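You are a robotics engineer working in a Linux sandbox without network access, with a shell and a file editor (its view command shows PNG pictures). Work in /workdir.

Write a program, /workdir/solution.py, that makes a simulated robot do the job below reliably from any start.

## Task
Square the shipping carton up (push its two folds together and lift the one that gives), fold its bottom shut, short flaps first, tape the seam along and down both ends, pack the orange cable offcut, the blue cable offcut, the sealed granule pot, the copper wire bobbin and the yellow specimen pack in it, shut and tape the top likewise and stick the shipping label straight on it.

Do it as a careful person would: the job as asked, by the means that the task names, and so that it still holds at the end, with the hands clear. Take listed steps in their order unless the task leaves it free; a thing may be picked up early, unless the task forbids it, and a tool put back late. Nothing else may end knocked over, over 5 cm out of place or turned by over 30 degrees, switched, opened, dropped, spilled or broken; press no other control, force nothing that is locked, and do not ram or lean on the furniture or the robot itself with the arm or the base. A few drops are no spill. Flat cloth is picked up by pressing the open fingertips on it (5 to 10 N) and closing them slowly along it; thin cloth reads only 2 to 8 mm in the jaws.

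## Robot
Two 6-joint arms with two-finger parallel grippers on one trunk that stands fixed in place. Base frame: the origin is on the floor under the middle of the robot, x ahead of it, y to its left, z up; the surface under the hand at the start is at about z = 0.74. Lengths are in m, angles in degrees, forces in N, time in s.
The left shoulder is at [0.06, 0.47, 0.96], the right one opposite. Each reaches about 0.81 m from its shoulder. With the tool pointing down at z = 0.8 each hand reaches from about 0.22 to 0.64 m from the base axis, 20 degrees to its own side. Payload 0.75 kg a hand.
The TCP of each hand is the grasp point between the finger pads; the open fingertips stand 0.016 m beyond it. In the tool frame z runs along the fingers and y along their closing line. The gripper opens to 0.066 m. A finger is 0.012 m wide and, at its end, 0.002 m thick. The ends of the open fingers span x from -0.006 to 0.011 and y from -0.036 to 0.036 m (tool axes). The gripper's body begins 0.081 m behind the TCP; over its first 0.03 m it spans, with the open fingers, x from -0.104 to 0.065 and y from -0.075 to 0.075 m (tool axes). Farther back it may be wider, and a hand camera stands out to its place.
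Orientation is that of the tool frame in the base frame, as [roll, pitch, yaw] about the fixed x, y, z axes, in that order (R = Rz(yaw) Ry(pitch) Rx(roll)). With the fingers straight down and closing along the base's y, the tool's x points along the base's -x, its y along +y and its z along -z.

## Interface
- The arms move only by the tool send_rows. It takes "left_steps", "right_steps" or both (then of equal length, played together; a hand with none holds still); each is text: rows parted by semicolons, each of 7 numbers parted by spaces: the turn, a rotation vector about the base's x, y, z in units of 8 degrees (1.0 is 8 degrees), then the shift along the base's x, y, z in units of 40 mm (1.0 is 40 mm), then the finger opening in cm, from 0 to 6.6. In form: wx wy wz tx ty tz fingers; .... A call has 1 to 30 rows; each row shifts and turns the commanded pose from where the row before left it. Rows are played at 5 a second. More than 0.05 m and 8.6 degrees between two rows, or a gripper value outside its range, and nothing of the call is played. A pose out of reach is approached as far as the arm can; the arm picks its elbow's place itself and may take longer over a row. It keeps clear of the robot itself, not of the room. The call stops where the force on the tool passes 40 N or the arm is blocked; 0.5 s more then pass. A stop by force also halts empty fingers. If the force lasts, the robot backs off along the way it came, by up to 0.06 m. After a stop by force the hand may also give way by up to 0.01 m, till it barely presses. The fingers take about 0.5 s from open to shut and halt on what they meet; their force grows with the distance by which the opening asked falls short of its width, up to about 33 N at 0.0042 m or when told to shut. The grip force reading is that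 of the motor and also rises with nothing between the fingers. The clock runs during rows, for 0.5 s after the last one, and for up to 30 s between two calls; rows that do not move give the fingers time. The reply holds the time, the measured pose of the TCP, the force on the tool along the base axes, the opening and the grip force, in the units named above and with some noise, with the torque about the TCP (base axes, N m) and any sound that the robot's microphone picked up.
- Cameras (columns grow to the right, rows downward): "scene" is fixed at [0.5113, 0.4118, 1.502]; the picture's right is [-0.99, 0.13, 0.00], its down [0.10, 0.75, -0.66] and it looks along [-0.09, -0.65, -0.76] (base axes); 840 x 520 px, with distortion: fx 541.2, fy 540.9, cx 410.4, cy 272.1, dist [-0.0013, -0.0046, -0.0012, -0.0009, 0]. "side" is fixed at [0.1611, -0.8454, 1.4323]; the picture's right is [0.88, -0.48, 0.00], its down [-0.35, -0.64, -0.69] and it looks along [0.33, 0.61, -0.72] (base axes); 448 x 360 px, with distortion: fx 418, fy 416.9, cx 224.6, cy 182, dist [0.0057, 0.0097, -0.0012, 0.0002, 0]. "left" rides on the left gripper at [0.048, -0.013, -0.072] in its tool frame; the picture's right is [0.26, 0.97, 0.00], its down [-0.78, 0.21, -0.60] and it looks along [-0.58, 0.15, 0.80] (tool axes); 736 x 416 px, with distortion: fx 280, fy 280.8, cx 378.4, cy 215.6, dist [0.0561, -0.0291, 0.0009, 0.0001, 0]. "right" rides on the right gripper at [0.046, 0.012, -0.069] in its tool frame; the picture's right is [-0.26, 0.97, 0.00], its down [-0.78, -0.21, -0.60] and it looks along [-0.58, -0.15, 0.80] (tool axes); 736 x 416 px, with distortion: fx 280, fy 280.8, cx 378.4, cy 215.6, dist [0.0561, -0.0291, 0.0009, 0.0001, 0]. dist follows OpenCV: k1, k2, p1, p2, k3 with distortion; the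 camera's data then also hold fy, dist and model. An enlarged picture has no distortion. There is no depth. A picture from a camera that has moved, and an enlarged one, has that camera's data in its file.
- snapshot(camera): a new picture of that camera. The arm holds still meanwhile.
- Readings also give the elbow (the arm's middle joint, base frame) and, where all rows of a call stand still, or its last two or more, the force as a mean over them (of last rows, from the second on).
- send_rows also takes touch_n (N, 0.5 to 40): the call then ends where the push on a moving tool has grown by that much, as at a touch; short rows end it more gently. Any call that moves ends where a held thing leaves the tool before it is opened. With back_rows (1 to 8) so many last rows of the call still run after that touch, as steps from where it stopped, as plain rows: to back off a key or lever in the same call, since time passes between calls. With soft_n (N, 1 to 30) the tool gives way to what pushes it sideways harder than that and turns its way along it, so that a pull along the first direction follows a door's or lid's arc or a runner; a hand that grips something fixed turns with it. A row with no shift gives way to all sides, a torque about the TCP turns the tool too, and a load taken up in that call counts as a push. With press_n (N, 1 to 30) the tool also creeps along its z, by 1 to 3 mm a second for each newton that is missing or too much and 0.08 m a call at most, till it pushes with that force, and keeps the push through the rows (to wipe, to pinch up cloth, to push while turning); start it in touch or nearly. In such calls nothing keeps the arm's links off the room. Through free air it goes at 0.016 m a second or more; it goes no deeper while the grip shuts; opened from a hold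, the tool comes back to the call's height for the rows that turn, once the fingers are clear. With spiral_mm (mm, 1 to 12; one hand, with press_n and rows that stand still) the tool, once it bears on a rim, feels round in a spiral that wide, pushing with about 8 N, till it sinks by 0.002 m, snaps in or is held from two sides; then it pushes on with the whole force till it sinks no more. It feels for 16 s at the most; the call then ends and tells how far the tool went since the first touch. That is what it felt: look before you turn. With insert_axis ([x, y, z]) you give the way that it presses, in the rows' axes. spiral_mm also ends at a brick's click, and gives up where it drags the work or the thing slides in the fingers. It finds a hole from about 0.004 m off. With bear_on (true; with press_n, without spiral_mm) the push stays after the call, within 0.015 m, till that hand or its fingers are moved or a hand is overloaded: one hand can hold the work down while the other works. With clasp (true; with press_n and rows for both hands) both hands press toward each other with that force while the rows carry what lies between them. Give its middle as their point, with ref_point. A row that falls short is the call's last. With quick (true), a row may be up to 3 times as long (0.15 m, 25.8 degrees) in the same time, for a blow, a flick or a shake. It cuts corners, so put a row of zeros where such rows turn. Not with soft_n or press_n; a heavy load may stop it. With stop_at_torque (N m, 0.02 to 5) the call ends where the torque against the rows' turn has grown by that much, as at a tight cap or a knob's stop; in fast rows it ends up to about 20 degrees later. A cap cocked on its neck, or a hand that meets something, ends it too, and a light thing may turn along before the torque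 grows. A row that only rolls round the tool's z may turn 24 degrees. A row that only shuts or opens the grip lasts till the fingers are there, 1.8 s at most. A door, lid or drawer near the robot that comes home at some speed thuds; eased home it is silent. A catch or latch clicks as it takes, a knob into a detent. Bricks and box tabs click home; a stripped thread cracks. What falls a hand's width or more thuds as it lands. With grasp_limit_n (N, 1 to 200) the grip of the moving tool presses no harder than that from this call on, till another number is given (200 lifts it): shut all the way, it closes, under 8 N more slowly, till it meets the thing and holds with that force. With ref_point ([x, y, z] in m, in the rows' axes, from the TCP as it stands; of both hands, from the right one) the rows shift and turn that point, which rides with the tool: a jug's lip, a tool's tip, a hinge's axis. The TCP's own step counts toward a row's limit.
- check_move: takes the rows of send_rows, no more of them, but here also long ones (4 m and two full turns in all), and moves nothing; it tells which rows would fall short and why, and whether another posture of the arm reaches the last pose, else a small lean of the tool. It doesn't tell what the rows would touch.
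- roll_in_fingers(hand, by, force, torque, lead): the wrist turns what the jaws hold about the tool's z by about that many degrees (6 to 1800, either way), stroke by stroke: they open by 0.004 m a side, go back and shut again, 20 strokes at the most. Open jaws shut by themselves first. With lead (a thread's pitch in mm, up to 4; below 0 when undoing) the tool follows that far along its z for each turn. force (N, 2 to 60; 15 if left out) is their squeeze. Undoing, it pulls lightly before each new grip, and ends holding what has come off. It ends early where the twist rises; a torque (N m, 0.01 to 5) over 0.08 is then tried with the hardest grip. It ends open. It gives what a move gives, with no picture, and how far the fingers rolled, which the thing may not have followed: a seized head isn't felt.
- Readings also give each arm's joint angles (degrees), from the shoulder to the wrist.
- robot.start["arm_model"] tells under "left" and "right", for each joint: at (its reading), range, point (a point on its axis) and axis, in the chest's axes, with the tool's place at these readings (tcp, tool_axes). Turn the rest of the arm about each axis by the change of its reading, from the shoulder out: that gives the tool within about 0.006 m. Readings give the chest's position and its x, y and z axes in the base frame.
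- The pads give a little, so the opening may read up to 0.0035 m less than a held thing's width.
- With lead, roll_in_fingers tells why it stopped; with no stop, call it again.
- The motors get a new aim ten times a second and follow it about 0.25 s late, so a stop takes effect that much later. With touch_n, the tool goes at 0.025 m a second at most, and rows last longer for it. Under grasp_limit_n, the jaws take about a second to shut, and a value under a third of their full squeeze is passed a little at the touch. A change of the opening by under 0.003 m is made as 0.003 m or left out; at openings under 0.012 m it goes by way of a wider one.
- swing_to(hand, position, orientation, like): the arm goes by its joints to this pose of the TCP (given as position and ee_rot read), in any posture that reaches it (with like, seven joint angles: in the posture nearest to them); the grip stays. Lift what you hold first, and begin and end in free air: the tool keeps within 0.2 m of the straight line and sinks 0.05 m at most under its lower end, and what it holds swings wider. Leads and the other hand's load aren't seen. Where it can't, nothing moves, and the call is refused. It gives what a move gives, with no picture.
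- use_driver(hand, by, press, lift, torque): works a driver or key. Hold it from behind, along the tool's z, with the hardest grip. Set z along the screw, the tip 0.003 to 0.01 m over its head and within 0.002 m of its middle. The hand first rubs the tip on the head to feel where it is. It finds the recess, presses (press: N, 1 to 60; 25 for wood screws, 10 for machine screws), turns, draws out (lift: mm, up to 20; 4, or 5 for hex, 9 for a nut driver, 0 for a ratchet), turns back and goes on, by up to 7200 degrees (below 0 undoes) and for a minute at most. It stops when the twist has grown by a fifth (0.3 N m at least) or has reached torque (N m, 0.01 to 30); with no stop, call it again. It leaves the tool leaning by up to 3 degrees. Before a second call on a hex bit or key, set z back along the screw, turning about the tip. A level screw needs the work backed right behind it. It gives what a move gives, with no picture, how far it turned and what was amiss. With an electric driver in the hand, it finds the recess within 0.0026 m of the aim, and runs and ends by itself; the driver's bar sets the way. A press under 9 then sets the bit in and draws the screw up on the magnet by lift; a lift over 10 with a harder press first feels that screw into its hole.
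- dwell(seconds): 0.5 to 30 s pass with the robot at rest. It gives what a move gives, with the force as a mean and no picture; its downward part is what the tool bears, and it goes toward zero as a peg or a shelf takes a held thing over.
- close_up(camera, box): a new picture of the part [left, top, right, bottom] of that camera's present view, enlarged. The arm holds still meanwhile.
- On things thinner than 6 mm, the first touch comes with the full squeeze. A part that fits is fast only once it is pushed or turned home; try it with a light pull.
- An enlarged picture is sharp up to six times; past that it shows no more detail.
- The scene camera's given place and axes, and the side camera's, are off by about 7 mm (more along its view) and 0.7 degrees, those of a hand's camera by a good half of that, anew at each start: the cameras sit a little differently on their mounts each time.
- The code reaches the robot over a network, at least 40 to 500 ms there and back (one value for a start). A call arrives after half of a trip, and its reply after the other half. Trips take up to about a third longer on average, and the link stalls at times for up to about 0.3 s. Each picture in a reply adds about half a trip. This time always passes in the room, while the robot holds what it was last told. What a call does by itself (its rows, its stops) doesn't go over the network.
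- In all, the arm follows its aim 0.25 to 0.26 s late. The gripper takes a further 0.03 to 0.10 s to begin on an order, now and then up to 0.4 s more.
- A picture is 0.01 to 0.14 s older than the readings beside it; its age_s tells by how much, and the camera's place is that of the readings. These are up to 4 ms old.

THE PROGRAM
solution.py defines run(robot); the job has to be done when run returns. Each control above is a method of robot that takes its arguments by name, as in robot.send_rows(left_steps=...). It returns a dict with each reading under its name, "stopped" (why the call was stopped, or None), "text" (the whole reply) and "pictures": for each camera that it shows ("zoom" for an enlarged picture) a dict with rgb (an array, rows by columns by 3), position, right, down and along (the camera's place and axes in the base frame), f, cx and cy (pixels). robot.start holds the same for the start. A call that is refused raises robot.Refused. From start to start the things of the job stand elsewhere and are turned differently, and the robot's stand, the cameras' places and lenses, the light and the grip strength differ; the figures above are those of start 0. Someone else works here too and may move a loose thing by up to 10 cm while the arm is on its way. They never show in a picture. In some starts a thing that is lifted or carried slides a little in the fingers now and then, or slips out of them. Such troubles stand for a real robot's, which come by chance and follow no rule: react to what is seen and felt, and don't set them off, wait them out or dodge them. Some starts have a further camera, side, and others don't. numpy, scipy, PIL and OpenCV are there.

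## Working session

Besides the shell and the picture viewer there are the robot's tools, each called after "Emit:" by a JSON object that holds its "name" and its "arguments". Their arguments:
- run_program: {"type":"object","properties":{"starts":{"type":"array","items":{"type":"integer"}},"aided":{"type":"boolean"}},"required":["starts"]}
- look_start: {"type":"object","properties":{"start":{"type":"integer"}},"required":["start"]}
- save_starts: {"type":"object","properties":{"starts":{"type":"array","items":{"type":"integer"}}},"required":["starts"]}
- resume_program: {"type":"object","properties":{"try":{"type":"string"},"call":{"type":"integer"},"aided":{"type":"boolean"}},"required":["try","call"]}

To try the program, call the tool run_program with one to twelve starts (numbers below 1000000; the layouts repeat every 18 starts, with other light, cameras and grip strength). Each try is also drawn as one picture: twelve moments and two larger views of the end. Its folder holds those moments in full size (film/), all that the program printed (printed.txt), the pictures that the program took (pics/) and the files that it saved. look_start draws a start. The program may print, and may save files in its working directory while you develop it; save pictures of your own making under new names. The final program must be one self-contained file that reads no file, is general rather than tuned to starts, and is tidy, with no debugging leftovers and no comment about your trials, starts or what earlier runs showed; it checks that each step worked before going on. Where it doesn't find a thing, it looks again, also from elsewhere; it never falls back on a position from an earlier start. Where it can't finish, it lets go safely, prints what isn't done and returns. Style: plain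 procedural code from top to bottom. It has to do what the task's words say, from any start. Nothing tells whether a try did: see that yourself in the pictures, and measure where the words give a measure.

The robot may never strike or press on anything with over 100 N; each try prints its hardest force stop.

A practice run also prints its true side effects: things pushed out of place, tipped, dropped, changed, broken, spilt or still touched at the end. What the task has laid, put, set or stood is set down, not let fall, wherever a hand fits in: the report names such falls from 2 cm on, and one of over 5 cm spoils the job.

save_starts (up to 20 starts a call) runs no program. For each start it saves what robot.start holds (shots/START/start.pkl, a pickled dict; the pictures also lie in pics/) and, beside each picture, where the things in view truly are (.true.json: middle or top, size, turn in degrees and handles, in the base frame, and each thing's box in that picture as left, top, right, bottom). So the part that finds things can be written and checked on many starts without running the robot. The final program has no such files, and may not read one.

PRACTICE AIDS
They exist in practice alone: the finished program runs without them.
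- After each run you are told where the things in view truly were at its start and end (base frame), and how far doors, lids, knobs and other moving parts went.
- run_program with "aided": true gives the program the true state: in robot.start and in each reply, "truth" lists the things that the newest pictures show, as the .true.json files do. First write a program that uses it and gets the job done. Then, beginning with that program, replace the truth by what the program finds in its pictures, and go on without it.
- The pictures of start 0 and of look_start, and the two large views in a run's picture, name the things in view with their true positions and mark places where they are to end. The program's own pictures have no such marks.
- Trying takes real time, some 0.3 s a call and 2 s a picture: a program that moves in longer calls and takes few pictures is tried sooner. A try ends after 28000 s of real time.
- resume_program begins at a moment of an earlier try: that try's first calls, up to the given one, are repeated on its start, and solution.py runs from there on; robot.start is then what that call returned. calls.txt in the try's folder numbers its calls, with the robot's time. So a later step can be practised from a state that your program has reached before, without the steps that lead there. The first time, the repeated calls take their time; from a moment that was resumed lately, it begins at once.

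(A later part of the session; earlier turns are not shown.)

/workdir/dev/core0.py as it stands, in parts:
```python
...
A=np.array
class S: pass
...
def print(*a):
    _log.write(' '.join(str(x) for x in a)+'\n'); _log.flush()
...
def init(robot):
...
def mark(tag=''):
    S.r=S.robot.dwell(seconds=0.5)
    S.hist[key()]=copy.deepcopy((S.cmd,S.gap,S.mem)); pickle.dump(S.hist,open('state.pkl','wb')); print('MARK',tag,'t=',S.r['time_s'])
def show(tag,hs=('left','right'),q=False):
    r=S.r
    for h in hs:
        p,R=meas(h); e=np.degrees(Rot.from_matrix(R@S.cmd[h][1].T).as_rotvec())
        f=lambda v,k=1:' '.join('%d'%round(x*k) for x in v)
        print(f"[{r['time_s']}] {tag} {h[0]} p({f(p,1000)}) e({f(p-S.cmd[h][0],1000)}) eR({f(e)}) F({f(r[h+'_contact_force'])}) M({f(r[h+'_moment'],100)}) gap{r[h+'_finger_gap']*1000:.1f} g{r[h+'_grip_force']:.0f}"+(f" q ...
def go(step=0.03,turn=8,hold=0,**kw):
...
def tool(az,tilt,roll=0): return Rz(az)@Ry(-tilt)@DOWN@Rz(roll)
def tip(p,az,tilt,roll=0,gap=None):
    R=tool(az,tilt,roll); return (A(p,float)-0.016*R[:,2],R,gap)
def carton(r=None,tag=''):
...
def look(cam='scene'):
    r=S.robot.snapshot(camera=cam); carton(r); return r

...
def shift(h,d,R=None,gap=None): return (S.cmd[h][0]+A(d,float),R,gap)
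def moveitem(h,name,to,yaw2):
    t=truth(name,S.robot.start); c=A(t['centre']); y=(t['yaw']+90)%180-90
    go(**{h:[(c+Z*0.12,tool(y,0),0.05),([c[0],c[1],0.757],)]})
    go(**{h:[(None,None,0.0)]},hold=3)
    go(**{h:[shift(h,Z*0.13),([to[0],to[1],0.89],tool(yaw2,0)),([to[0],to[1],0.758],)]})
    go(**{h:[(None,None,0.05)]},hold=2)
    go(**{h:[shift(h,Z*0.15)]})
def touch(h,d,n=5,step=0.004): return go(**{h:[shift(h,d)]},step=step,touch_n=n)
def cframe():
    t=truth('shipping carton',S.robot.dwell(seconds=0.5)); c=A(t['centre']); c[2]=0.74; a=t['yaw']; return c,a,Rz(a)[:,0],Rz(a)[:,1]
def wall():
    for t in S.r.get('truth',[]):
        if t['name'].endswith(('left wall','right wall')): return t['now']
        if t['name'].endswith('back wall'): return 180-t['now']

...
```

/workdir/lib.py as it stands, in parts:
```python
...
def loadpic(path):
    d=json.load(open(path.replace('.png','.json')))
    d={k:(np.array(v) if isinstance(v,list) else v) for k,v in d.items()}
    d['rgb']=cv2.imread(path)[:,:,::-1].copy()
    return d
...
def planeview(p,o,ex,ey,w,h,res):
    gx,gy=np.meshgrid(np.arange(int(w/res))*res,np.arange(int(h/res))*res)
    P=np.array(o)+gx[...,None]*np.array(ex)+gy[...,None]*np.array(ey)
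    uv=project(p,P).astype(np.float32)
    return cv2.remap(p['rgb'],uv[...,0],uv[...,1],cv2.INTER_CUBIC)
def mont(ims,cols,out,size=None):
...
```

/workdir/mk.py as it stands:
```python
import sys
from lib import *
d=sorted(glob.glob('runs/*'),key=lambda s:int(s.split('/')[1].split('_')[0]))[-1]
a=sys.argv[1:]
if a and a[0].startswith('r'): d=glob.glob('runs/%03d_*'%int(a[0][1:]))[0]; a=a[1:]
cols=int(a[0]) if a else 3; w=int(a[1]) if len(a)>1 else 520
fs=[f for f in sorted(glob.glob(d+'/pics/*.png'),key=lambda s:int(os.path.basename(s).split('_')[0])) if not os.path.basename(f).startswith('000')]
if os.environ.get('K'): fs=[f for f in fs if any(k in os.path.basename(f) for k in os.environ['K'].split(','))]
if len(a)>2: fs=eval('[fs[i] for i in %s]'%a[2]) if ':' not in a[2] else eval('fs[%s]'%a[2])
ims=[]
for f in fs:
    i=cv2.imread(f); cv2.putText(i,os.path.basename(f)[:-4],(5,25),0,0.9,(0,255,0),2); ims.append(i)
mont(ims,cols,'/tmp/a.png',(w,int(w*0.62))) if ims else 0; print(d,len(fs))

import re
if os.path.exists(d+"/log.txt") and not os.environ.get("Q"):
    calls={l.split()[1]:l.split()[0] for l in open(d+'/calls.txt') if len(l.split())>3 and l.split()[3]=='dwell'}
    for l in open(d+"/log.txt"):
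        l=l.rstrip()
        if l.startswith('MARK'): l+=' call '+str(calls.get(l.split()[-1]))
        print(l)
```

```bash
cd /workdir; K=zoom python3 mk.py 2 520
```

```text
runs/014_start14 4
resumed /workdir/runs/012_start14/state.pkl 0.0004
== -0.18 -30
   G a=59.9 side=3.6 h [  9.  -1. -22.]
[41.0] down r p(424 -181 960) e(1 -4 10) eR(-1 -1 0) F(0 0 10) M(-13 -28 12) gap21.8 g20
[47.2] x r p(316 -180 951) e(3 -3 1) eR(-2 -1 0) F(6 4 3) M(-10 -49 4) gap23.0 g21
   G a=61.2 side=9.2 h [ 12.  -6. -23.]
[50.1] up r p(310 -183 992) e(-2 -6 -20) eR(-3 2 -1) F(1 1 -10) M(23 19 -3) gap21.8 g21
== -0.35 -55
   G a=57.8 side=1.3 h [  1.  -5. -24.]
[56.5] down r p(399 -342 911) e(2 -3 7) eR(-2 -1 0) F(1 0 6) M(-18 -56 -6) gap22.4 g21
[62.8] x r p(289 -342 906) e(2 -4 2) eR(-1 0 -1) F(8 -1 -2) M(9 -54 5) gap23.2 g21
   G a=55.9 side=6.8 h [  6. -13. -23.]
[65.6] up r p(284 -344 956) e(-3 -6 -10) eR(-1 2 -2) F(1 0 -7) M(1 36 -9) gap21.8 g20
== -0.58 -30
   G a=57.1 side=1.5 h [ -1.  -5. -20.]
[73.0] down r p(426 -572 958) e(3 -3 10) eR(-1 -1 -1) F(0 -1 11) M(12 -33 14) gap21.8 g20
[79.3] x r p(320 -572 952) e(7 -4 4) eR(-1 -1 0) F(5 -4 2) M(-8 -82 -22) gap23.0 g21
   G a=56.0 side=6.8 h [ -0. -11. -22.]
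[82.1] up r p(313 -571 1002) e(0 -3 -9) eR(1 2 -1) F(1 0 -10) M(-8 12 -13) gap21.8 g20
== -0.44 15
   TXT right hand out of reach, approached as far as the arm can: row 15 (row 15: the arm is stretched; short by 0.004 m and 1.0 degrees)
   G a=56.8 side=6.8 h [  8.   2. -28.]
[90.0] down r p(560 -441 944) e(-21 -10 1) eR(-1 -1 -2) F(13 -1 12) M(18 175 6) gap24.6 g21
[96.2] x r p(452 -443 938) e(-19 -11 -5) eR(-1 0 -2) F(11 0 8) M(11 147 1) gap25.8 g21
   G a=50.2 side=-8.1 h [  1.   0. -16.]
[99.0] up r p(453 -446 984) e(-19 -14 -21) eR(-1 0 1) F(0 0 -10) M(-8 -19 -5) gap22.3 g22
```

View /tmp/a.png

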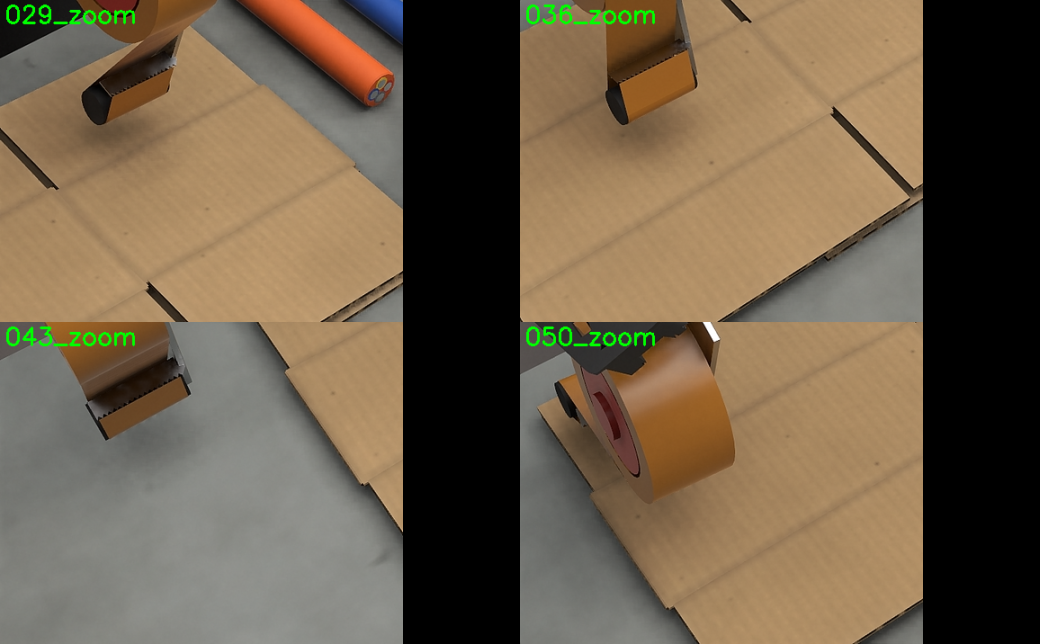

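```bash
cd /workdir; cat > dev/layouts.py <<'EOF'
import sys; sys.path.insert(0,'/workdir')
from lib import *
ims=[]
for s in range(18):
    T={}
    for f in glob.glob(f'shots/{s}/pics/*.true.json'):
        t=json.load(open(f))
        for o in (t if isinstance(t,list) else t['things']): T[o['name']]=o
    acc=[]
    for cam in('scene','side'):
        p=loadpic(f'shots/{s}/pics/000_{cam}.png')
        acc.append(planeview(p,[0.85,0.5,0.74],[0,-1,0],[-1,0,0],1.35,0.8,0.004).astype(np.float32))
    im=np.maximum(*acc).astype(np.uint8)[:,:,::-1].copy()
    px=lambda P:(int((0.5-P[1])/0.004),int((0.85-P[0])/0.004))
    for x in(0.2,0.4,0.6): cv2.line(im,px([x,0.5]),px([x,-0.85]),(0,255,255),1)
    for y in(0.2,0,-0.2,-0.4): cv2.line(im,px([0.85,y]),px([0.05,y]),(0,255,255) if y else (0,0,255),1)
    l=T['shipping label']; a=np.radians(l['yaw']); e=np.array([np.cos(a),np.sin(a)]); u=np.array([-e[1],e[0]])
    c=np.array(l['centre'][:2])+u*0.026
    cv2.polylines(im,[np.array([px(c+e*i*0.06+u*j*0.059) for i,j in((1,1),(1,-1),(-1,-1),(-1,1))])],True,(0,255,0),2)
    cv2.putText(im,str(s),(5,25),0,0.9,(0,255,0),2); ims.append(im)
mont(ims,4,'/tmp/a.png')
EOF
python3 dev/layouts.py
```

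```text
(no output)
```

View /tmp/a.png

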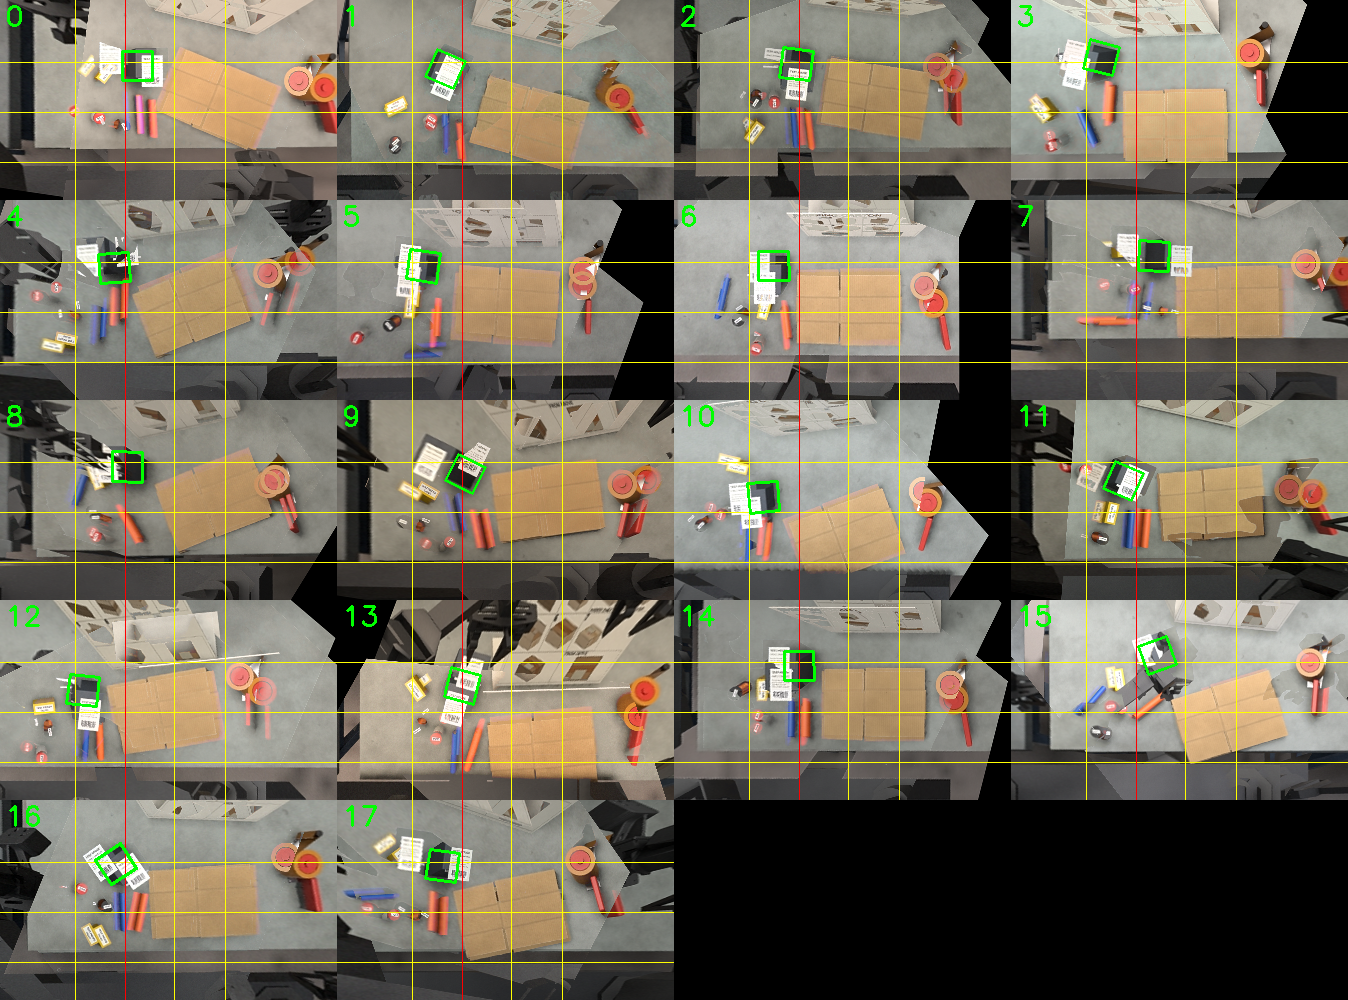

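```bash
cd /workdir; cat > dev/e10.py <<'EOF'
def knife(p,az,tilt,g,roll=90):
    """upper finger's tip at p"""
    R=tool(az,tilt,roll); up=R[:,1]*np.sign(R[2,1])
    return (A(p)-0.016*R[:,2]-up*(g/2+0.001),R,g)
def run(robot):
    init(robot)
    moveitem('left','orange cable offcut',(0.36,0.27),0)
    moveitem('left','blue cable offcut',(0.36,0.32),0)
    look(); c,a,e,u=cframe()
    m=c+e*0.085; m2=A([0.385,-0.17,0.74])+e*0.085
    go(right=[tip(m+Z*0.1,a+90,0,0,0.066),tip(m+Z*0.025,a+90,0)]); touch('right',-Z*0.04); go(right=[shift('right',-Z*0.014)],step=0.005); show('press',['right'])
    go(right=[shift('right',m2-m)],step=0.01,hold=1); show('drag',['right']); carton()
    go(right=[shift('right',Z*0.1)]); carton(); mark('dragged')
    c,a,e,u=cframe()
    pl=c-e*0.132; pr=c+e*0.305
    go(left=[knife(pl+Z*0.1,a,40,0.0,90),knife(pl+Z*0.015,a,40,0.0,90)],right=[knife(pr+Z*0.1,a+180,35,0.013),knife(pr+Z*0.022,a+180,35,0.013)])
    for h in('left','right'): touch(h,-Z*0.04)
    show('down',q=True); mark('down')
    go(left=[shift('left',e*0.014-Z*0.01)],right=[shift('right',-e*0.02)],step=0.004); show('push'); print(wall())
    for k in range(6):
        go(right=[shift('right',-e*0.005+Z*0.002)],step=0.002); show('push',['right']); carton()
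        if S.r['stopped'] or wall()>6: break
    show('end',['left']); look('left'); look('right'); mark('gave')
EOF
cat dev/core0.py dev/e10.py > solution.py
```

```text
(no output)
```

Emit:
{"name": "run_program", "arguments": {"starts": [14], "aided": true}}

```text
start 14: the program ran to its end; ended at 44 s after 33 calls; force stops 0; side effects: none; picture: runs/015_start14/film.png
truly, at the start (base frame, m): shipping carton middle [0.44, -0.215, 0.742], turned -90.0 degrees; orange cable offcut middle [0.375, -0.04, 0.754], turned 0.0 degrees; shipping carton inside top [0.395, -0.215, 0.828], turned -90.0 degrees; blue cable offcut middle [0.375, 0.02, 0.752], turned 0.0 degrees; sealed granule pot middle [0.378, 0.122, 0.76], turned 159.0 degrees; copper wire bobbin middle [0.504, 0.208, 0.758], turned 161.0 degrees; yellow specimen pack middle [0.51, 0.115, 0.754], turned -90.0 degrees; shipping label middle [0.56, 0.0, 0.815], turned -90.0 degrees; shipping carton front bottom flap middle [0.346, -0.215, 0.742], turned to 0.0 degrees (shut 90.0, open 0.0); shipping carton left bottom flap middle [0.35, -0.18, 0.749], turned to 0.0 degrees (shut 90.0, open 0.0); shipping carton back bottom flap middle [0.346, -0.385, 0.752], turned to 0.0 degrees (shut 90.0, open 0.0); shipping carton left wall middle [0.44, -0.18, 0.749], turned to 2.0 degrees (shut 90.0, open 0.0); shipping carton back wall middle [0.44, -0.385, 0.752], turned to 178.0 degrees (shut 90.0, open 0.0); shipping carton right bottom flap middle [0.35, -0.42, 0.745], turned to -0.0 degrees (shut 90.0, open 0.0); shipping carton right wall middle [0.44, -0.42, 0.745], turned to 2.0 degrees (shut 90.0, open 0.0); shipping carton front top flap middle [0.534, -0.215, 0.742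], turned to 0.0 degrees (shut 90.0, open 0.0)
truly, at the end (base frame, m): shipping carton middle [0.399, -0.171, 0.742], turned -93.0 degrees; orange cable offcut middle [0.375, -0.023, 0.754], turned 4.0 degrees; shipping carton inside top [0.355, -0.169, 0.828], turned -93.0 degrees; blue cable offcut middle [0.375, 0.02, 0.752], turned 0.0 degrees; sealed granule pot middle [0.378, 0.122, 0.76], turned 159.0 degrees; copper wire bobbin middle [0.504, 0.208, 0.758], turned 161.0 degrees; yellow specimen pack middle [0.51, 0.115, 0.754], turned -90.0 degrees; shipping label middle [0.56, 0.0, 0.815], turned -90.0 degrees; shipping carton left wall middle [0.401, -0.136, 0.749], turned to 2.0 degrees (shut 90.0, open 0.0); shipping carton front bottom flap middle [0.306, -0.167, 0.742], turned to 0.1 degrees (shut 90.0, open 0.0); shipping carton left bottom flap middle [0.311, -0.132, 0.749], turned to 0.0 degrees (shut 90.0, open 0.0); shipping carton front top flap middle [0.493, -0.176, 0.742], turned to 0.0 degrees (shut 90.0, open 0.0); shipping carton back wall middle [0.391, -0.341, 0.752], turned to 178.0 degrees (shut 90.0, open 0.0); shipping carton left top flap middle [0.491, -0.141, 0.749], turned to 0.0 degrees (shut 90.0, open 0.0); shipping carton back bottom flap middle [0.298, -0.337, 0.752], turned to 0.0 degrees (shut 90.0, open 0.0); shipping carton right wall middle [0.39, -0.376, 0.745], turned to 2.0 degrees (shut 90.0, open 0.0)
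truly, parts that move: shipping carton front bottom flap turns from 90 (shut) to 0 (open) degrees: 0 at the start, 0 to 0.1 on the way, 0.1 at the end; shipping carton left bottom flap turns from 90 (shut) to 0 (open) degrees: 0 at the start, 0 to 0 on the way, 0 at the end; shipping carton back bottom flap turns from 90 (shut) to 0 (open) degrees: 0 at the start, 0 to 0 on the way, 0 at the end; shipping carton left wall turns from 90 (shut) to 0 (open) degrees: 2 at the start, 2 to 2 on the way, 2 at the end; shipping carton back wall turns from 90 (shut) to 0 (open) degrees: 178 at the start, 178 to 178 on the way, 178 at the end; shipping carton right bottom flap turns from 90 (shut) to 0 (open) degrees: -0 at the start, -0 to -0 on the way, -0 at the end; shipping carton right wall turns from 90 (shut) to 0 (open) degrees: 2 at the start, 2 to 2 on the way, 2 at the end; shipping carton front top flap turns from 90 (shut) to 0 (open) degrees: 0 at the start, 0 to 0 on the way, 0 at the end
```

```bash
cd /workdir; python3 mk.py 3 480
```

```text
runs/015_start14 3
   TXT left hand out of reach, approached as far as the arm can: row 5 (row 5: the arm is stretched; short by 0.01 m and 0.0 degrees)
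   TXT heard: thud
   TXT left hand out of reach, approached as far as the arm can: row 1 (row 1: the arm is stretched; short by 0.021 m and 0.0 degrees)
   TXT left hand out of reach, approached as far as the arm can: row 1 (row 1: the arm is stretched; short by 0.027 m and 0.0 degrees)
   TXT left hand out of reach, approached as far as the arm can: row 1 (row 1: the arm is stretched; short by 0.018 m and 0.0 degrees)
   TXT left hand out of reach, approached as far as the arm can: row 1 (row 1: the arm is stretched; short by 0.027 m and 0.0 degrees)
   T  C(440 -215 742) yaw-90 tilt0 W=2
STOP row 7 (right hand): F touch
[21.7] press r p(443 -299 770) e(3 1 14) eR(1 -1 0) F(-9 -4 22) M(-81 44 -20) gap65.9 g0
[24.2] drag r p(400 -260 771) e(15 -5 14) eR(1 -3 0) F(10 -3 15) M(-71 16 8) gap65.9 g0
   T  C(404 -173 742) yaw-92 tilt0 W=2
   T  C(399 -171 742) yaw-93 tilt0 W=2
MARK dragged t= 26.7 call 18
   TXT left hand out of reach, approached as far as the arm can: row 1 (row 1: the arm is stretched; short by 0.015 m and 8.0 degrees)
STOP row 4 (left hand): F touch
[32.7] down l p(368 -30 861) e(-38 -2 -2) eR(-4 -58 -167) F(-3 5 -2) M(-22 -10 5) gap0.0 g16 q(58 64 21 0 97 58)
[32.7] down r p(387 -264 816) e(5 227 85) eR(-33 0 3) F(2 1 4) M(-13 17 6) gap13.2 g0 q(32 21 112 2 46 30)
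MARK down t= 33.8 call 23
   TXT left hand out of reach, approached as far as the arm can: row 3 (row 3: the arm is stretched; short by 0.005 m and 0.0 degrees)
[35.1] push l p(371 -34 869) e(-35 8 16) eR(-3 -60 -167) F(-5 9 0) M(-22 -8 -3) gap0.0 g16
[35.1] push r p(385 -256 812) e(2 215 82) eR(-34 1 3) F(-6 -4 2) M(8 -18 4) gap13.2 g0
2.0
[36.3] push r p(385 -250 814) e(2 216 81) eR(-34 1 3) F(-6 -5 2) M(11 -15 0) gap13.2 g0
   T  C(399 -171 742) yaw-93 tilt0 W=2
[37.5] push r p(385 -245 816) e(2 216 81) eR(-34 1 3) F(-7 -4 1) M(12 -16 2) gap13.2 g0
   T  C(399 -171 742) yaw-93 tilt0 W=2
[38.8] push r p(386 -240 818) e(2 216 82) eR(-34 1 3) F(-6 -5 2) M(13 -15 -1) gap13.2 g0
   T  C(399 -171 742) yaw-93 tilt0 W=2
[40.0] push r p(386 -235 820) e(2 216 81) eR(-34 1 3) F(-6 -5 0) M(13 -12 -5) gap13.2 g0
   T  C(399 -171 742) yaw-93 tilt0 W=2
[41.3] push r p(387 -229 823) e(2 217 82) eR(-34 1 3) F(-6 -5 1) M(16 -13 0) gap13.2 g0
   T  C(399 -171 742) yaw-93 tilt0 W=2
[42.5] push r p(387 -225 825) e(2 216 82) eR(-34 1 3) F(-6 -5 0) M(11 -15 1) gap13.2 g0
   T  C(399 -171 742) yaw-93 tilt0 W=2
[42.5] end l p(370 -35 869) e(-35 7 16) eR(-3 -60 -167) F(-3 4 1) M(-14 -8 0) gap0.0 g16
   T  C(399 -171 742) yaw-93 tilt0 W=2
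   T  C(399 -171 742) yaw-93 tilt0 W=2
MARK gave t= 44.0 call 33
```

View /tmp/a.png

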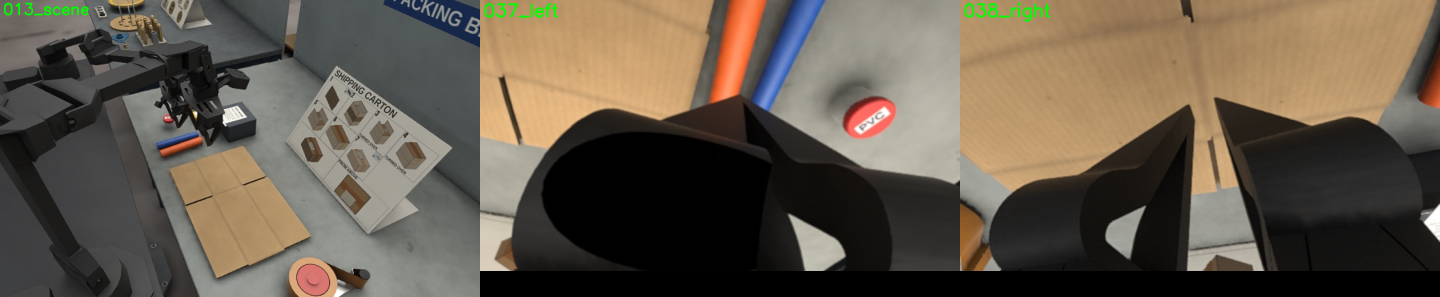

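```bash
cd /workdir; mkdir -p src; cat > src/a_motion.py <<'EOF'
import re

import cv2
import numpy as np
from scipy.optimize import least_squares
from scipy.spatial.transform import Rotation

A = np.array
X, Y, Z = np.eye(3)
DOWN = np.diag([-1.0, 1.0, -1.0])
TABLE = 0.74
HANDS = ("left", "right")
SHOULDER = {"left": A([0.06, 0.47, 0.96]), "right": A([0.06, -0.47, 0.96])}
UPPER_ARM, UPPER_ARM_OFFSET, FOREARM, WRIST = 0.3058, 11.22, 0.300, 0.1997
STRETCH = 0.598
TIP = 0.016
OPEN = 0.066

S = {}  # the robot, its last reply, the commanded poses and openings, and what is known of the scene


class Failed(Exception):
    """A step could not be done."""


# ---------------------------------------------------------------- geometry

def unit(v):
    return A(v, float) / np.linalg.norm(v)


def rot(axis, deg):
    return Rotation.from_rotvec(unit(axis) * np.radians(deg)).as_matrix()


def heading(deg):
    return rot(Z, deg)[:, 0]


def azimuth(v):
    return np.degrees(np.arctan2(v[1], v[0]))


def wrap(deg, period=360):
    return (deg + period / 2) % period - period / 2


def sin(deg):
    return np.sin(np.radians(deg))


def cos(deg):
    return np.cos(np.radians(deg))


def at_height(p, z):
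    return A([p[0], p[1], z])


def turn_between(R1, R2):
    return np.degrees(Rotation.from_matrix(R2 @ R1.T).as_rotvec())


def tool(az, tilt=0, roll=0):
    """Fingers down, swung by tilt toward the azimuth az, then rolled about themselves."""
    return rot(Z, az) @ rot(Y, -tilt) @ DOWN @ rot(Z, roll)


def tip_at(p, R, gap=None):
    """The waypoint that puts the middle of the fingertips at p."""
    return A(p, float) - TIP * R[:, 2], R, gap


def joints_for(hand, p, R):
    """The six joint angles for a TCP pose, and the distance from shoulder to wrist."""
    d = A(p) - WRIST * R[:, 2] - SHOULDER[hand]
    span = np.linalg.norm(d)
    s = min(span, UPPER_ARM + FOREARM - 1e-6)
    rise = np.degrees(np.arctan2(d[2], np.hypot(d[0], d[1])))
    up = rise + np.degrees(np.arccos(np.clip((UPPER_ARM ** 2 + s * s - FOREARM ** 2) / (2 * UPPER_ARM * s), -1, 1)))
    pitch = -np.degrees(np.arctan2(s * sin(rise) - UPPER_ARM * sin(up), s * cos(rise) - UPPER_ARM * cos(up)))
    q1, q2 = azimuth(d), 90 - up - UPPER_ARM_OFFSET
    wrist = (rot(Z, q1) @ rot(Y, pitch)).T @ R @ tool(0, 90).T
    return A([q1, q2, pitch - q2 + 90, *Rotation.from_matrix(wrist).as_euler("XYX", degrees=True)]), span


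def pose_for(hand, q):
    """The TCP pose at six joint angles."""
    fore = rot(Z, q[0]) @ rot(Y, q[1] + q[2] - 90)
    R = fore @ Rotation.from_euler("XYX", q[3:], degrees=True).as_matrix() @ tool(0, 90)
    upper = rot(Z, q[0]) @ rot(Y, q[1] + UPPER_ARM_OFFSET) @ Z
    return SHOULDER[hand] + UPPER_ARM * upper + FOREARM * fore[:, 0] + WRIST * R[:, 2], R


def reaches(hand, p, R, spare=0.0):
    q, span = joints_for(hand, p, R)
    return span <= STRETCH - spare and q[1] <= 68 and abs(q[3]) <= 170 and 6 <= q[4] <= 123 and abs(q[5]) <= 170


# ---------------------------------------------------------------- motion

def pose(hand):
    """The measured TCP pose."""
    reply = S["reply"]
    return A(reply[hand + "_position"]), Rotation.from_euler("xyz", reply[hand + "_ee_rot"], degrees=True).as_matrix()


def fingertips(hand):
    p, R = pose(hand)
    return p + TIP * R[:, 2]


def opening(hand):
    return S["reply"][hand + "_finger_gap"]


def shifted(hand, d, R=None, gap=None):
    """The waypoint that lies d from the commanded pose."""
    return S["aim"][hand][0] + A(d, float), R, gap


def rows_for(ways, step, turn, hold):
    """Rows for waypoints (position, orientation, opening; None keeps one), and the pose after each row."""
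    now = {h: (*S["aim"][h], S["gap"][h]) for h in ways}
    rows, after = {h: [] for h in ways}, {h: [] for h in ways}
    for i in range(max(map(len, ways.values()))):
        goal = {}
        for h, way in ways.items():
            point = [*way[min(i, len(way) - 1)], None, None]
            goal[h] = [now[h][k] if point[k] is None else point[k] for k in range(3)]
        moves = {h: (turn_between(now[h][1], goal[h][1]), A(goal[h][0]) - now[h][0]) for h in ways}
        n = max(1, *(int(np.ceil(max(np.linalg.norm(w) / turn, np.linalg.norm(d) / step) - 1e-6)) for w, d in moves.values()))
        for h, (w, d) in moves.items():
            for k in range(1, n + 1):
                rows[h].append([*(w / n / 8), *(d / n / 0.04), min(6.6, goal[h][2] * 100)])
                after[h].append((now[h][0] + d * k / n, Rotation.from_rotvec(np.radians(w * k / n)).as_matrix() @ now[h][1]))
            now[h] = (A(goal[h][0], float), goal[h][1], goal[h][2])
    for h in ways:
        rows[h] += [[0] * 6 + rows[h][-1][6:]] * hold
        after[h] += after[h][-1:] * hold
    return rows, after


def go(step=0.04, turn=8, hold=0, left=None, right=None, **options):
    """Play waypoints for one hand or both. Gives None, or why the move ended early."""
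    ways = {h: way for h, way in zip(HANDS, (left, right)) if way}
    rows, after = rows_for(ways, step, turn, hold)
    count = len(next(iter(rows.values())))
    for first in range(0, count, 30):
        last = min(count, first + 30) - 1
        text = {h + "_steps": ";".join(" ".join("%.5f" % v for v in row) for row in rows[h][first:last + 1]) for h in ways}
        reply = S["reply"] = S["robot"].send_rows(**text, **options)
        short = re.search(r"(left|right) hand out of reach[^\n]*", reply["text"])
        why = reply["stopped"] or (short and short.group(0))
        row = why and re.search(r"row (\d+)", why)
        if row:
            last = min(last, first + int(row.group(1)) - 1)
        for h in ways:
            p, R = after[h][last]
            way = A(rows[h][last][3:6])
            if why and "row's line" in why:
                p = p + unit(way) * ((pose(h)[0] - p) @ unit(way)) if way.any() else p
            elif reply["stopped"] or (short and short.group(1) == h):
                p, R = pose(h)
            S["aim"][h], S["gap"][h] = (p, R), rows[h][last][6] / 100
        if why:
            return why
    return None


def move(hand, *way, **options):
    return go(**{hand: list(way)}, **options)


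def grip(hand, gap, hold=3, **options):
    return move(hand, (None, None, gap), hold=hold, **options)


def touch(hand, d, force=5, step=0.004):
    """Move by d until the fingers meet something; true if they did."""
    return move(hand, shifted(hand, d), step=step, touch_n=force) is not None


def settle(hand, p, R=None, within=0.002, tries=3, axes=(1, 1, 1)):
    """Correct the command until the measured pose is at p (and R): the joints are soft and have friction."""
    for _ in range(tries):
        at, facing = pose(hand)
        miss = (A(p) - at) * axes
        twist = np.zeros(3) if R is None else turn_between(facing, R)
        if np.linalg.norm(miss) < within and np.linalg.norm(twist) < 1.5:
            return
        aimed = Rotation.from_rotvec(np.radians(twist * 0.8)).as_matrix() @ S["aim"][hand][1]
        if move(hand, shifted(hand, np.clip(miss, -0.02, 0.02), aimed), step=0.006):
            return


def arc_to(hand, p, R, gap=None):
    """Waypoints through free air: the wrist joints turn evenly while the TCP goes in a straight line."""
    p0, R0 = S["aim"][hand]
    q0, q1 = joints_for(hand, p0, R0)[0], joints_for(hand, p, R)[0]
    way = []
    for k in np.linspace(0, 1, int(max(np.abs(q1 - q0).max() / 7, np.linalg.norm(p - p0) / 0.04)) + 2)[1:]:
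        by_joints, facing = pose_for(hand, q0 + (q1 - q0) * k)
        straight = p0 + (A(p) - p0) * k
        way.append((straight if joints_for(hand, straight, facing)[1] < STRETCH else by_joints, facing, gap))
    return way


def fly(left=None, right=None, **options):
    """Take one hand or both through free air to a waypoint."""
    return go(**{h: arc_to(h, *point) for h, point in zip(HANDS, (left, right)) if point}, **options)


def begin(robot):
    S.update(robot=robot, reply=robot.start)
    S["aim"] = {h: pose(h) for h in HANDS}
    S["gap"] = {h: opening(h) for h in HANDS}
EOF
cat > src/dev.py <<'EOF'

# ================================================================ DEV ONLY
import glob, pickle, copy, time, traceback
np.set_printoptions(precision=4, suppress=True, linewidth=200)
_log=open('log.txt','w'); _hist={}
def print(*a):
    _log.write(' '.join(str(x) for x in a)+'\n'); _log.flush()
def _key(): r=S['reply']; return (r['time_s'],tuple(r['left_position']),tuple(r['right_position']))
def init(robot):
    begin(robot)
    if robot.start['time_s']>0:
        best=(9,None,None); k=_key()
        for f in sorted(glob.glob('/workdir/runs/*/state2.pkl')):
            for kk,v in pickle.load(open(f,'rb')).items():
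                d=abs(kk[0]-k[0])*0.001+np.abs(A(kk[1])-k[1]).max()+np.abs(A(kk[2])-k[2]).max()
                if d<=best[0]: best=(d,f,v)
        S.update(best[2]); print('resumed',best[1][14:-11],'%.4f'%best[0],S.get('stage'))
def mark(tag=''):
    S['reply']=S['robot'].dwell(seconds=0.5); S['stage']=tag
    _hist[_key()]=copy.deepcopy({k:v for k,v in S.items() if k not in('robot','reply')}); pickle.dump(_hist,open('state2.pkl','wb')); print('MARK',tag,'t=',S['reply']['time_s'])
def f3(v,k=1000): return ' '.join('%d'%round(x*k) for x in v)
def show(tag,hs=HANDS,q=False):
    r=S['reply']
    for h in ([hs] if isinstance(hs,str) else hs):
        p,R=pose(h); e=turn_between(S['aim'][h][1],R)
        print(f"[{r['time_s']}] {tag} {h[0]} tip({f3(fingertips(h))}) e({f3(p-S['aim'][h][0])}) eR({f3(e,1)}) F({f3(r[h+'_contact_force'],1)}) gap{r[h+'_finger_gap']*1000:.1f}"+(f" q({f3(np.delete(r[h+'_joint angles'],2),1)})" if q else ''))
_go=go
def go(**kw):
    why=_go(**kw)
    if why and 'changed by as much' not in why: print('  STOP',why.replace('the force on the tool','F')[:150])
    m=re.search(r'heard: .*',S['reply']['text'])
    if m: print('  ',m.group(0))
    return why
def truth(name):
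    for t in S['reply'].get('truth',[]):
        if t['name']==name: return t
def snap(cam='scene'):
    S['reply']=S['robot'].snapshot(camera=cam); return S['reply']['pictures'][cam]
def carton(tag=''):
    o={}
    for t in S['reply'].get('truth',[]):
        n=t['name'].replace('shipping carton','').strip()
        if 'carton' in t['name'] and 'now' in t:
            k=''.join(w[0] for w in n.split()); v=t['now']
            if k=='bw': v=180-v
            if k[1]=='w': k='W'
            o[k[:2]]='%s=%.0f'%(k[:2],v)
        elif t['name']=='shipping carton': o['A']="C(%s) yaw%d tilt%d"%(f3(t['centre']),t['yaw'],t['tilt'])
    print('   T',tag,' '.join(o[k] for k in sorted(o,key=lambda k:k[::-1]) if not o[k].endswith(('=0','=-0'))))
def wall():
    for t in S['reply'].get('truth',[]):
        if t['name'].endswith(('left wall','right wall')): return t['now']
        if t['name'].endswith('back wall'): return 180-t['now']
def cframe():
    if truth('shipping carton') is None: snap('scene')
    if truth('shipping carton') is None: snap('side')
    t=truth('shipping carton'); c=A(t['centre']); c[2]=TABLE; a=t['yaw']; return c,a,heading(a),heading(a+90)
def zoomat(cam,P,half):
    if cam in HANDS or 'cam'+cam not in S: S['cam'+cam]={k:A(v) for k,v in snap(cam).items() if k!='rgb'}
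    p=S['cam'+cam]; d=A(P)-p['position']; z=d@p['along']; c=A([p['f']*(d@p['right'])/z+p['cx'],p['f']*(d@p['down'])/z+p['cy']]); r=half*p['f']/np.linalg.norm(d)
    S['reply']=S['robot'].close_up(camera=cam,box=[int(b) for b in(max(0,c[0]-r*1.6),max(0,c[1]-r),c[0]+r*1.6,c[1]+r)])
def chk(h,w,tag=''):
    q,D=joints_for(h,w[0],w[1]); print('  ik',tag,h[0],'D=%.3f'%D,f3(q,1),'' if reaches(h,w[0],w[1]) else 'NO')
EOF
cat > dev/e11.py <<'EOF'
def knife(p,az,tilt,g,roll=90):
    R=tool(az,tilt,roll); up=R[:,1]*np.sign(R[2,1])
    return (A(p)-0.016*R[:,2]-up*(g/2+0.001),R,g)
def movecable(name,to):
    t=[t for t in S['robot'].start['truth'] if t['name']==name][0]; c=A(t['centre']); y=wrap(t['yaw'],180); R=rot(heading(y),-18)@tool(y)
    fly(left=(c+Z*0.07-R[:,2]*0.05,R,0.045)); move('left',(at_height(c,0.755),),step=0.01); grip('left',0)
    move('left',shifted('left',Z*0.07+Y*0.03)); fly(left=(at_height(to,0.85),tool(0),0)); move('left',(at_height(to,0.758),),step=0.01); grip('left',0.05); move('left',shifted('left',Z*0.12))
def run(robot):
    init(robot)
    movecable('blue cable offcut',(0.36,0.33)); movecable('orange cable offcut',(0.36,0.27))
    snap(); c,a,e,u=cframe()
    m=c+e*0.085; m2=A([0.37,-0.165,0.74])+e*0.085
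    fly(right=tip_at(m+Z*0.1,tool(a+90),0.066)); move('right',tip_at(m+Z*0.025,tool(a+90))); touch('right',-Z*0.04); move('right',shifted('right',-Z*0.006),step=0.005)
    move('right',shifted('right',m2-m),step=0.01,hold=1); move('right',shifted('right',Z*0.1)); carton(); mark('dragged')
    c,a,e,u=cframe()
    pl=c-e*0.132; pr=c+e*0.305
    fly(left=knife(pl+Z*0.1,a,40,0.0,90),right=knife(pr+Z*0.1,a+180,35,0.013))
    go(left=[knife(pl+Z*0.015,a,40,0.0,90)],right=[knife(pr+Z*0.022,a+180,35,0.013)])
    for h in HANDS: touch(h,-Z*0.04)
    show('down',q=True); mark('down')
    go(left=[shifted('left',e*0.014-Z*0.01)],right=[shifted('right',-e*0.02)],step=0.004); show('push'); print(wall())
    for k in range(6):
        why=move('right',shifted('right',-e*0.005+Z*0.002),step=0.002); show('push','right'); carton()
        if why or wall()>6: break
    show('end','left'); snap('left'); snap('right'); snap('side'); mark('gave')
EOF
cat > b.sh <<'EOF'
#!/bin/bash
# build an experiment: b.sh files...
cd /workdir; cat src/a_motion.py src/dev.py "$@" > solution.py; python3 -m py_compile solution.py
EOF
chmod +x b.sh; ./b.sh dev/e11.py; python3 -c "
import sys; sys.path.insert(0,'src')
from a_motion import *
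p=A([0.4,-0.2,0.8]);R=tool(70,35,90);q,D=joints_for('right',p,R);print(q,pose_for('right',q)[0],abs(pose_for('right',q)[1]-R).max()); print((rot(X,-18)@tool(0))[:,2])"
```

```text
[ 28.3571998   23.33274739 122.51804549  74.58315396  23.2883542
 -19.35762386] [ 0.4 -0.2  0.8] 3.3306690738754696e-16
[ 0.         -0.30901699 -0.95105652]
```

Emit:
{"name": "run_program", "arguments": {"starts": [14], "aided": true}}

```text
start 14: the program ran to its end; ended at 65 s after 40 calls; force stops 0; side effects: ship carton is still touched; ship carton back is still touched; picture: runs/016_start14/film.png
truly, at the start (base frame, m): shipping carton middle [0.44, -0.215, 0.742], turned -90.0 degrees; orange cable offcut middle [0.375, -0.04, 0.754], turned 0.0 degrees; shipping carton inside top [0.395, -0.215, 0.828], turned -90.0 degrees; blue cable offcut middle [0.375, 0.02, 0.752], turned 0.0 degrees; sealed granule pot middle [0.378, 0.122, 0.76], turned 159.0 degrees; copper wire bobbin middle [0.504, 0.208, 0.758], turned 161.0 degrees; yellow specimen pack middle [0.51, 0.115, 0.754], turned -90.0 degrees; shipping label middle [0.56, 0.0, 0.815], turned -90.0 degrees; shipping carton front bottom flap middle [0.346, -0.215, 0.742], turned to 0.0 degrees (shut 90.0, open 0.0); shipping carton left bottom flap middle [0.35, -0.18, 0.749], turned to 0.0 degrees (shut 90.0, open 0.0); shipping carton back bottom flap middle [0.346, -0.385, 0.752], turned to 0.0 degrees (shut 90.0, open 0.0); shipping carton left wall middle [0.44, -0.18, 0.749], turned to 2.0 degrees (shut 90.0, open 0.0); shipping carton back wall middle [0.44, -0.385, 0.752], turned to 178.0 degrees (shut 90.0, open 0.0); shipping carton right bottom flap middle [0.35, -0.42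, 0.745], turned to -0.0 degrees (shut 90.0, open 0.0); shipping carton right wall middle [0.44, -0.42, 0.745], turned to 2.0 degrees (shut 90.0, open 0.0); shipping carton front top flap middle [0.534, -0.215, 0.742], turned to 0.0 degrees (shut 90.0, open 0.0)
truly, at the end (base frame, m): shipping carton middle [0.387, -0.155, 0.742], turned -92.0 degrees; orange cable offcut middle [0.359, 0.279, 0.754], turned 1.0 degrees; shipping carton inside top [0.342, -0.154, 0.829], turned -92.0 degrees; blue cable offcut middle [0.36, 0.339, 0.752], turned 0.0 degrees; sealed granule pot middle [0.378, 0.122, 0.76], turned 159.0 degrees; copper wire bobbin middle [0.504, 0.208, 0.758], turned 161.0 degrees; yellow specimen pack middle [0.51, 0.115, 0.754], turned -90.0 degrees; shipping label middle [0.56, 0.0, 0.815], turned -90.0 degrees; shipping carton left wall middle [0.388, -0.119, 0.754], turned to 5.8 degrees (shut 90.0, open 0.0); shipping carton right wall middle [0.381, -0.36, 0.751], turned to 5.8 degrees (shut 90.0, open 0.0); shipping carton left top flap middle [0.478, -0.122, 0.755], turned to 0.0 degrees (shut 90.0, open 0.0); shipping carton right bottom flap middle [0.291, -0.357, 0.75], turned to -0.0 degrees (shut 90.0, open 0.0); shipping carton left bottom flap middle [0.298, -0.117, 0.754], turned to 0.0 degrees (shut 90.0, open 0.0); shipping carton back wall middle [0.382, -0.324, 0.763], turned to 174.2 degrees (shut 90.0, open 0.0); shipping carton right top flap middle [0.471, -0.362, 0.751], turned to -0.0 degrees (shut 90.0, open 0.0); shipping carton front top flap middle [0.48, -0.158, 0.742], turned to 0.0 degrees (shut 90.0, open 0.0)
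truly, parts that move: shipping carton front bottom flap turns from 90 (shut) to 0 (open) degrees: 0 at the start, 0 to 0.1 on the way, 0.1 at the end; shipping carton left bottom flap turns from 90 (shut) to 0 (open) degrees: 0 at the start, 0 to 0 on the way, 0 at the end; shipping carton back bottom flap turns from 90 (shut) to 0 (open) degrees: 0 at the start, 0 to 0 on the way, 0 at the end; shipping carton left wall turns from 90 (shut) to 0 (open) degrees: 2 at the start, 2 to 5.8 on the way, 5.8 at the end; shipping carton back wall turns from 90 (shut) to 0 (open) degrees: 178 at the start, 174.2 to 178 on the way, 174.2 at the end; shipping carton right bottom flap turns from 90 (shut) to 0 (open) degrees: -0 at the start, -0 to -0 on the way, -0 at the end; shipping carton right wall turns from 90 (shut) to 0 (open) degrees: 2 at the start, 2 to 5.8 on the way, 5.8 at the end; shipping carton front top flap turns from 90 (shut) to 0 (open) degrees: 0 at the start, 0 to 0.1 on the way, 0 at the end
```

```bash
cd /workdir; python3 mk.py 2 480
```

```text
runs/016_start14 4
   T  C(380 -165 742) yaw-92 tilt0 W=2
MARK dragged t= 42.1 call 24
  STOP left hand out of reach, approached as far as the arm can: row 3 (row 3: joint 6 at its end (1 is at the shoulder); short by 0.011 m and 1.0 degrees)
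[53.5] down l tip(380 -29 742) e(1 -3 0) eR(0 0 0) F(-1 2 1) gap0.0 q(48 49 82 54 32 -176)
[53.5] down r tip(371 -471 753) e(1 5 0) eR(1 -1 -1) F(0 -1 -3) gap13.2 q(-23 28 125 46 50 -58)
MARK down t= 54.7 call 29
[56.3] push l tip(383 -42 742) e(4 -1 10) eR(0 -1 0) F(-9 14 10) gap0.0
[56.3] push r tip(372 -454 752) e(2 2 -1) eR(1 -1 -1) F(5 -5 -4) gap12.7
2.0
[57.5] push r tip(373 -453 753) e(3 -2 -2) eR(0 -1 -1) F(6 -10 -5) gap11.6
   T  C(381 -162 742) yaw-92 tilt0 W=2
[58.8] push r tip(374 -451 755) e(3 -5 -1) eR(0 -1 -1) F(6 -13 -5) gap11.2
   T  C(382 -160 743) yaw-92 tilt0 W=2
[60.0] push r tip(375 -449 757) e(4 -8 -1) eR(0 -1 -2) F(6 -16 -5) gap10.6
   T  C(383 -159 742) yaw-92 tilt0 W=4
[61.2] push r tip(376 -447 759) e(5 -11 -2) eR(-1 -1 -2) F(4 -20 -4) gap9.7
   T  C(385 -157 742) yaw-92 tilt0 W=4
[62.5] push r tip(377 -446 761) e(6 -14 -1) eR(-1 -2 -2) F(4 -24 -4) gap9.0
   T  C(385 -156 742) yaw-92 tilt0 W=5
[63.7] push r tip(379 -445 764) e(7 -18 0) eR(-1 -2 -3) F(5 -26 -3) gap8.4
   T  C(386 -156 742) yaw-92 tilt0 W=6
[63.7] end l tip(395 -36 742) e(15 5 10) eR(0 -1 0) F(-4 19 14) gap0.0
MARK gave t= 65.4 call 40
```

```bash
cd /workdir; cat > dev/e12.py <<'EOF'
def run(robot):
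    init(robot); snap('side')
    c,a,e,u=cframe()
    go(left=[shifted('left',e*0.016-Z*0.01)],right=[shifted('right',-e*0.028)],step=0.004); show('push'); carton()
    p0=pose('right')[0]
    def arc(W,push=0.012):
        k=min(W,90)
        return (p0+0.17*(e*(cos(W)-cos(2))+Z*(sin(W)-sin(2)))-push*(e*cos(k)+Z*sin(k)),)
    W0=2
    for W in(8,20,40,60,80,95,110,122):
        move('right',*[arc(w) for w in np.linspace(W0,W,int((W-W0)/1.5)+1)[1:]]); W0=W; show('arc%d'%W,'right'); carton()
        if W==80: move('left',shifted('left',-e*0.06+Z*0.02),shifted('left',-e*0.15+Z*0.08),step=0.02); carton('left off'); mark('at80')
    snap('side'); snap('scene')
    move('right',*[arc(w,0.008) for w in np.linspace(W0,95,15)[1:]]); show('back','right'); carton()
    move('right',shifted('right',Z*0.04+e*0.02),step=0.004); carton('off'); mark('squared'); S['reply']=robot.dwell(seconds=10); carton('10s'); snap('side')
EOF
./b.sh dev/e12.py
```

```text
(no output)
```

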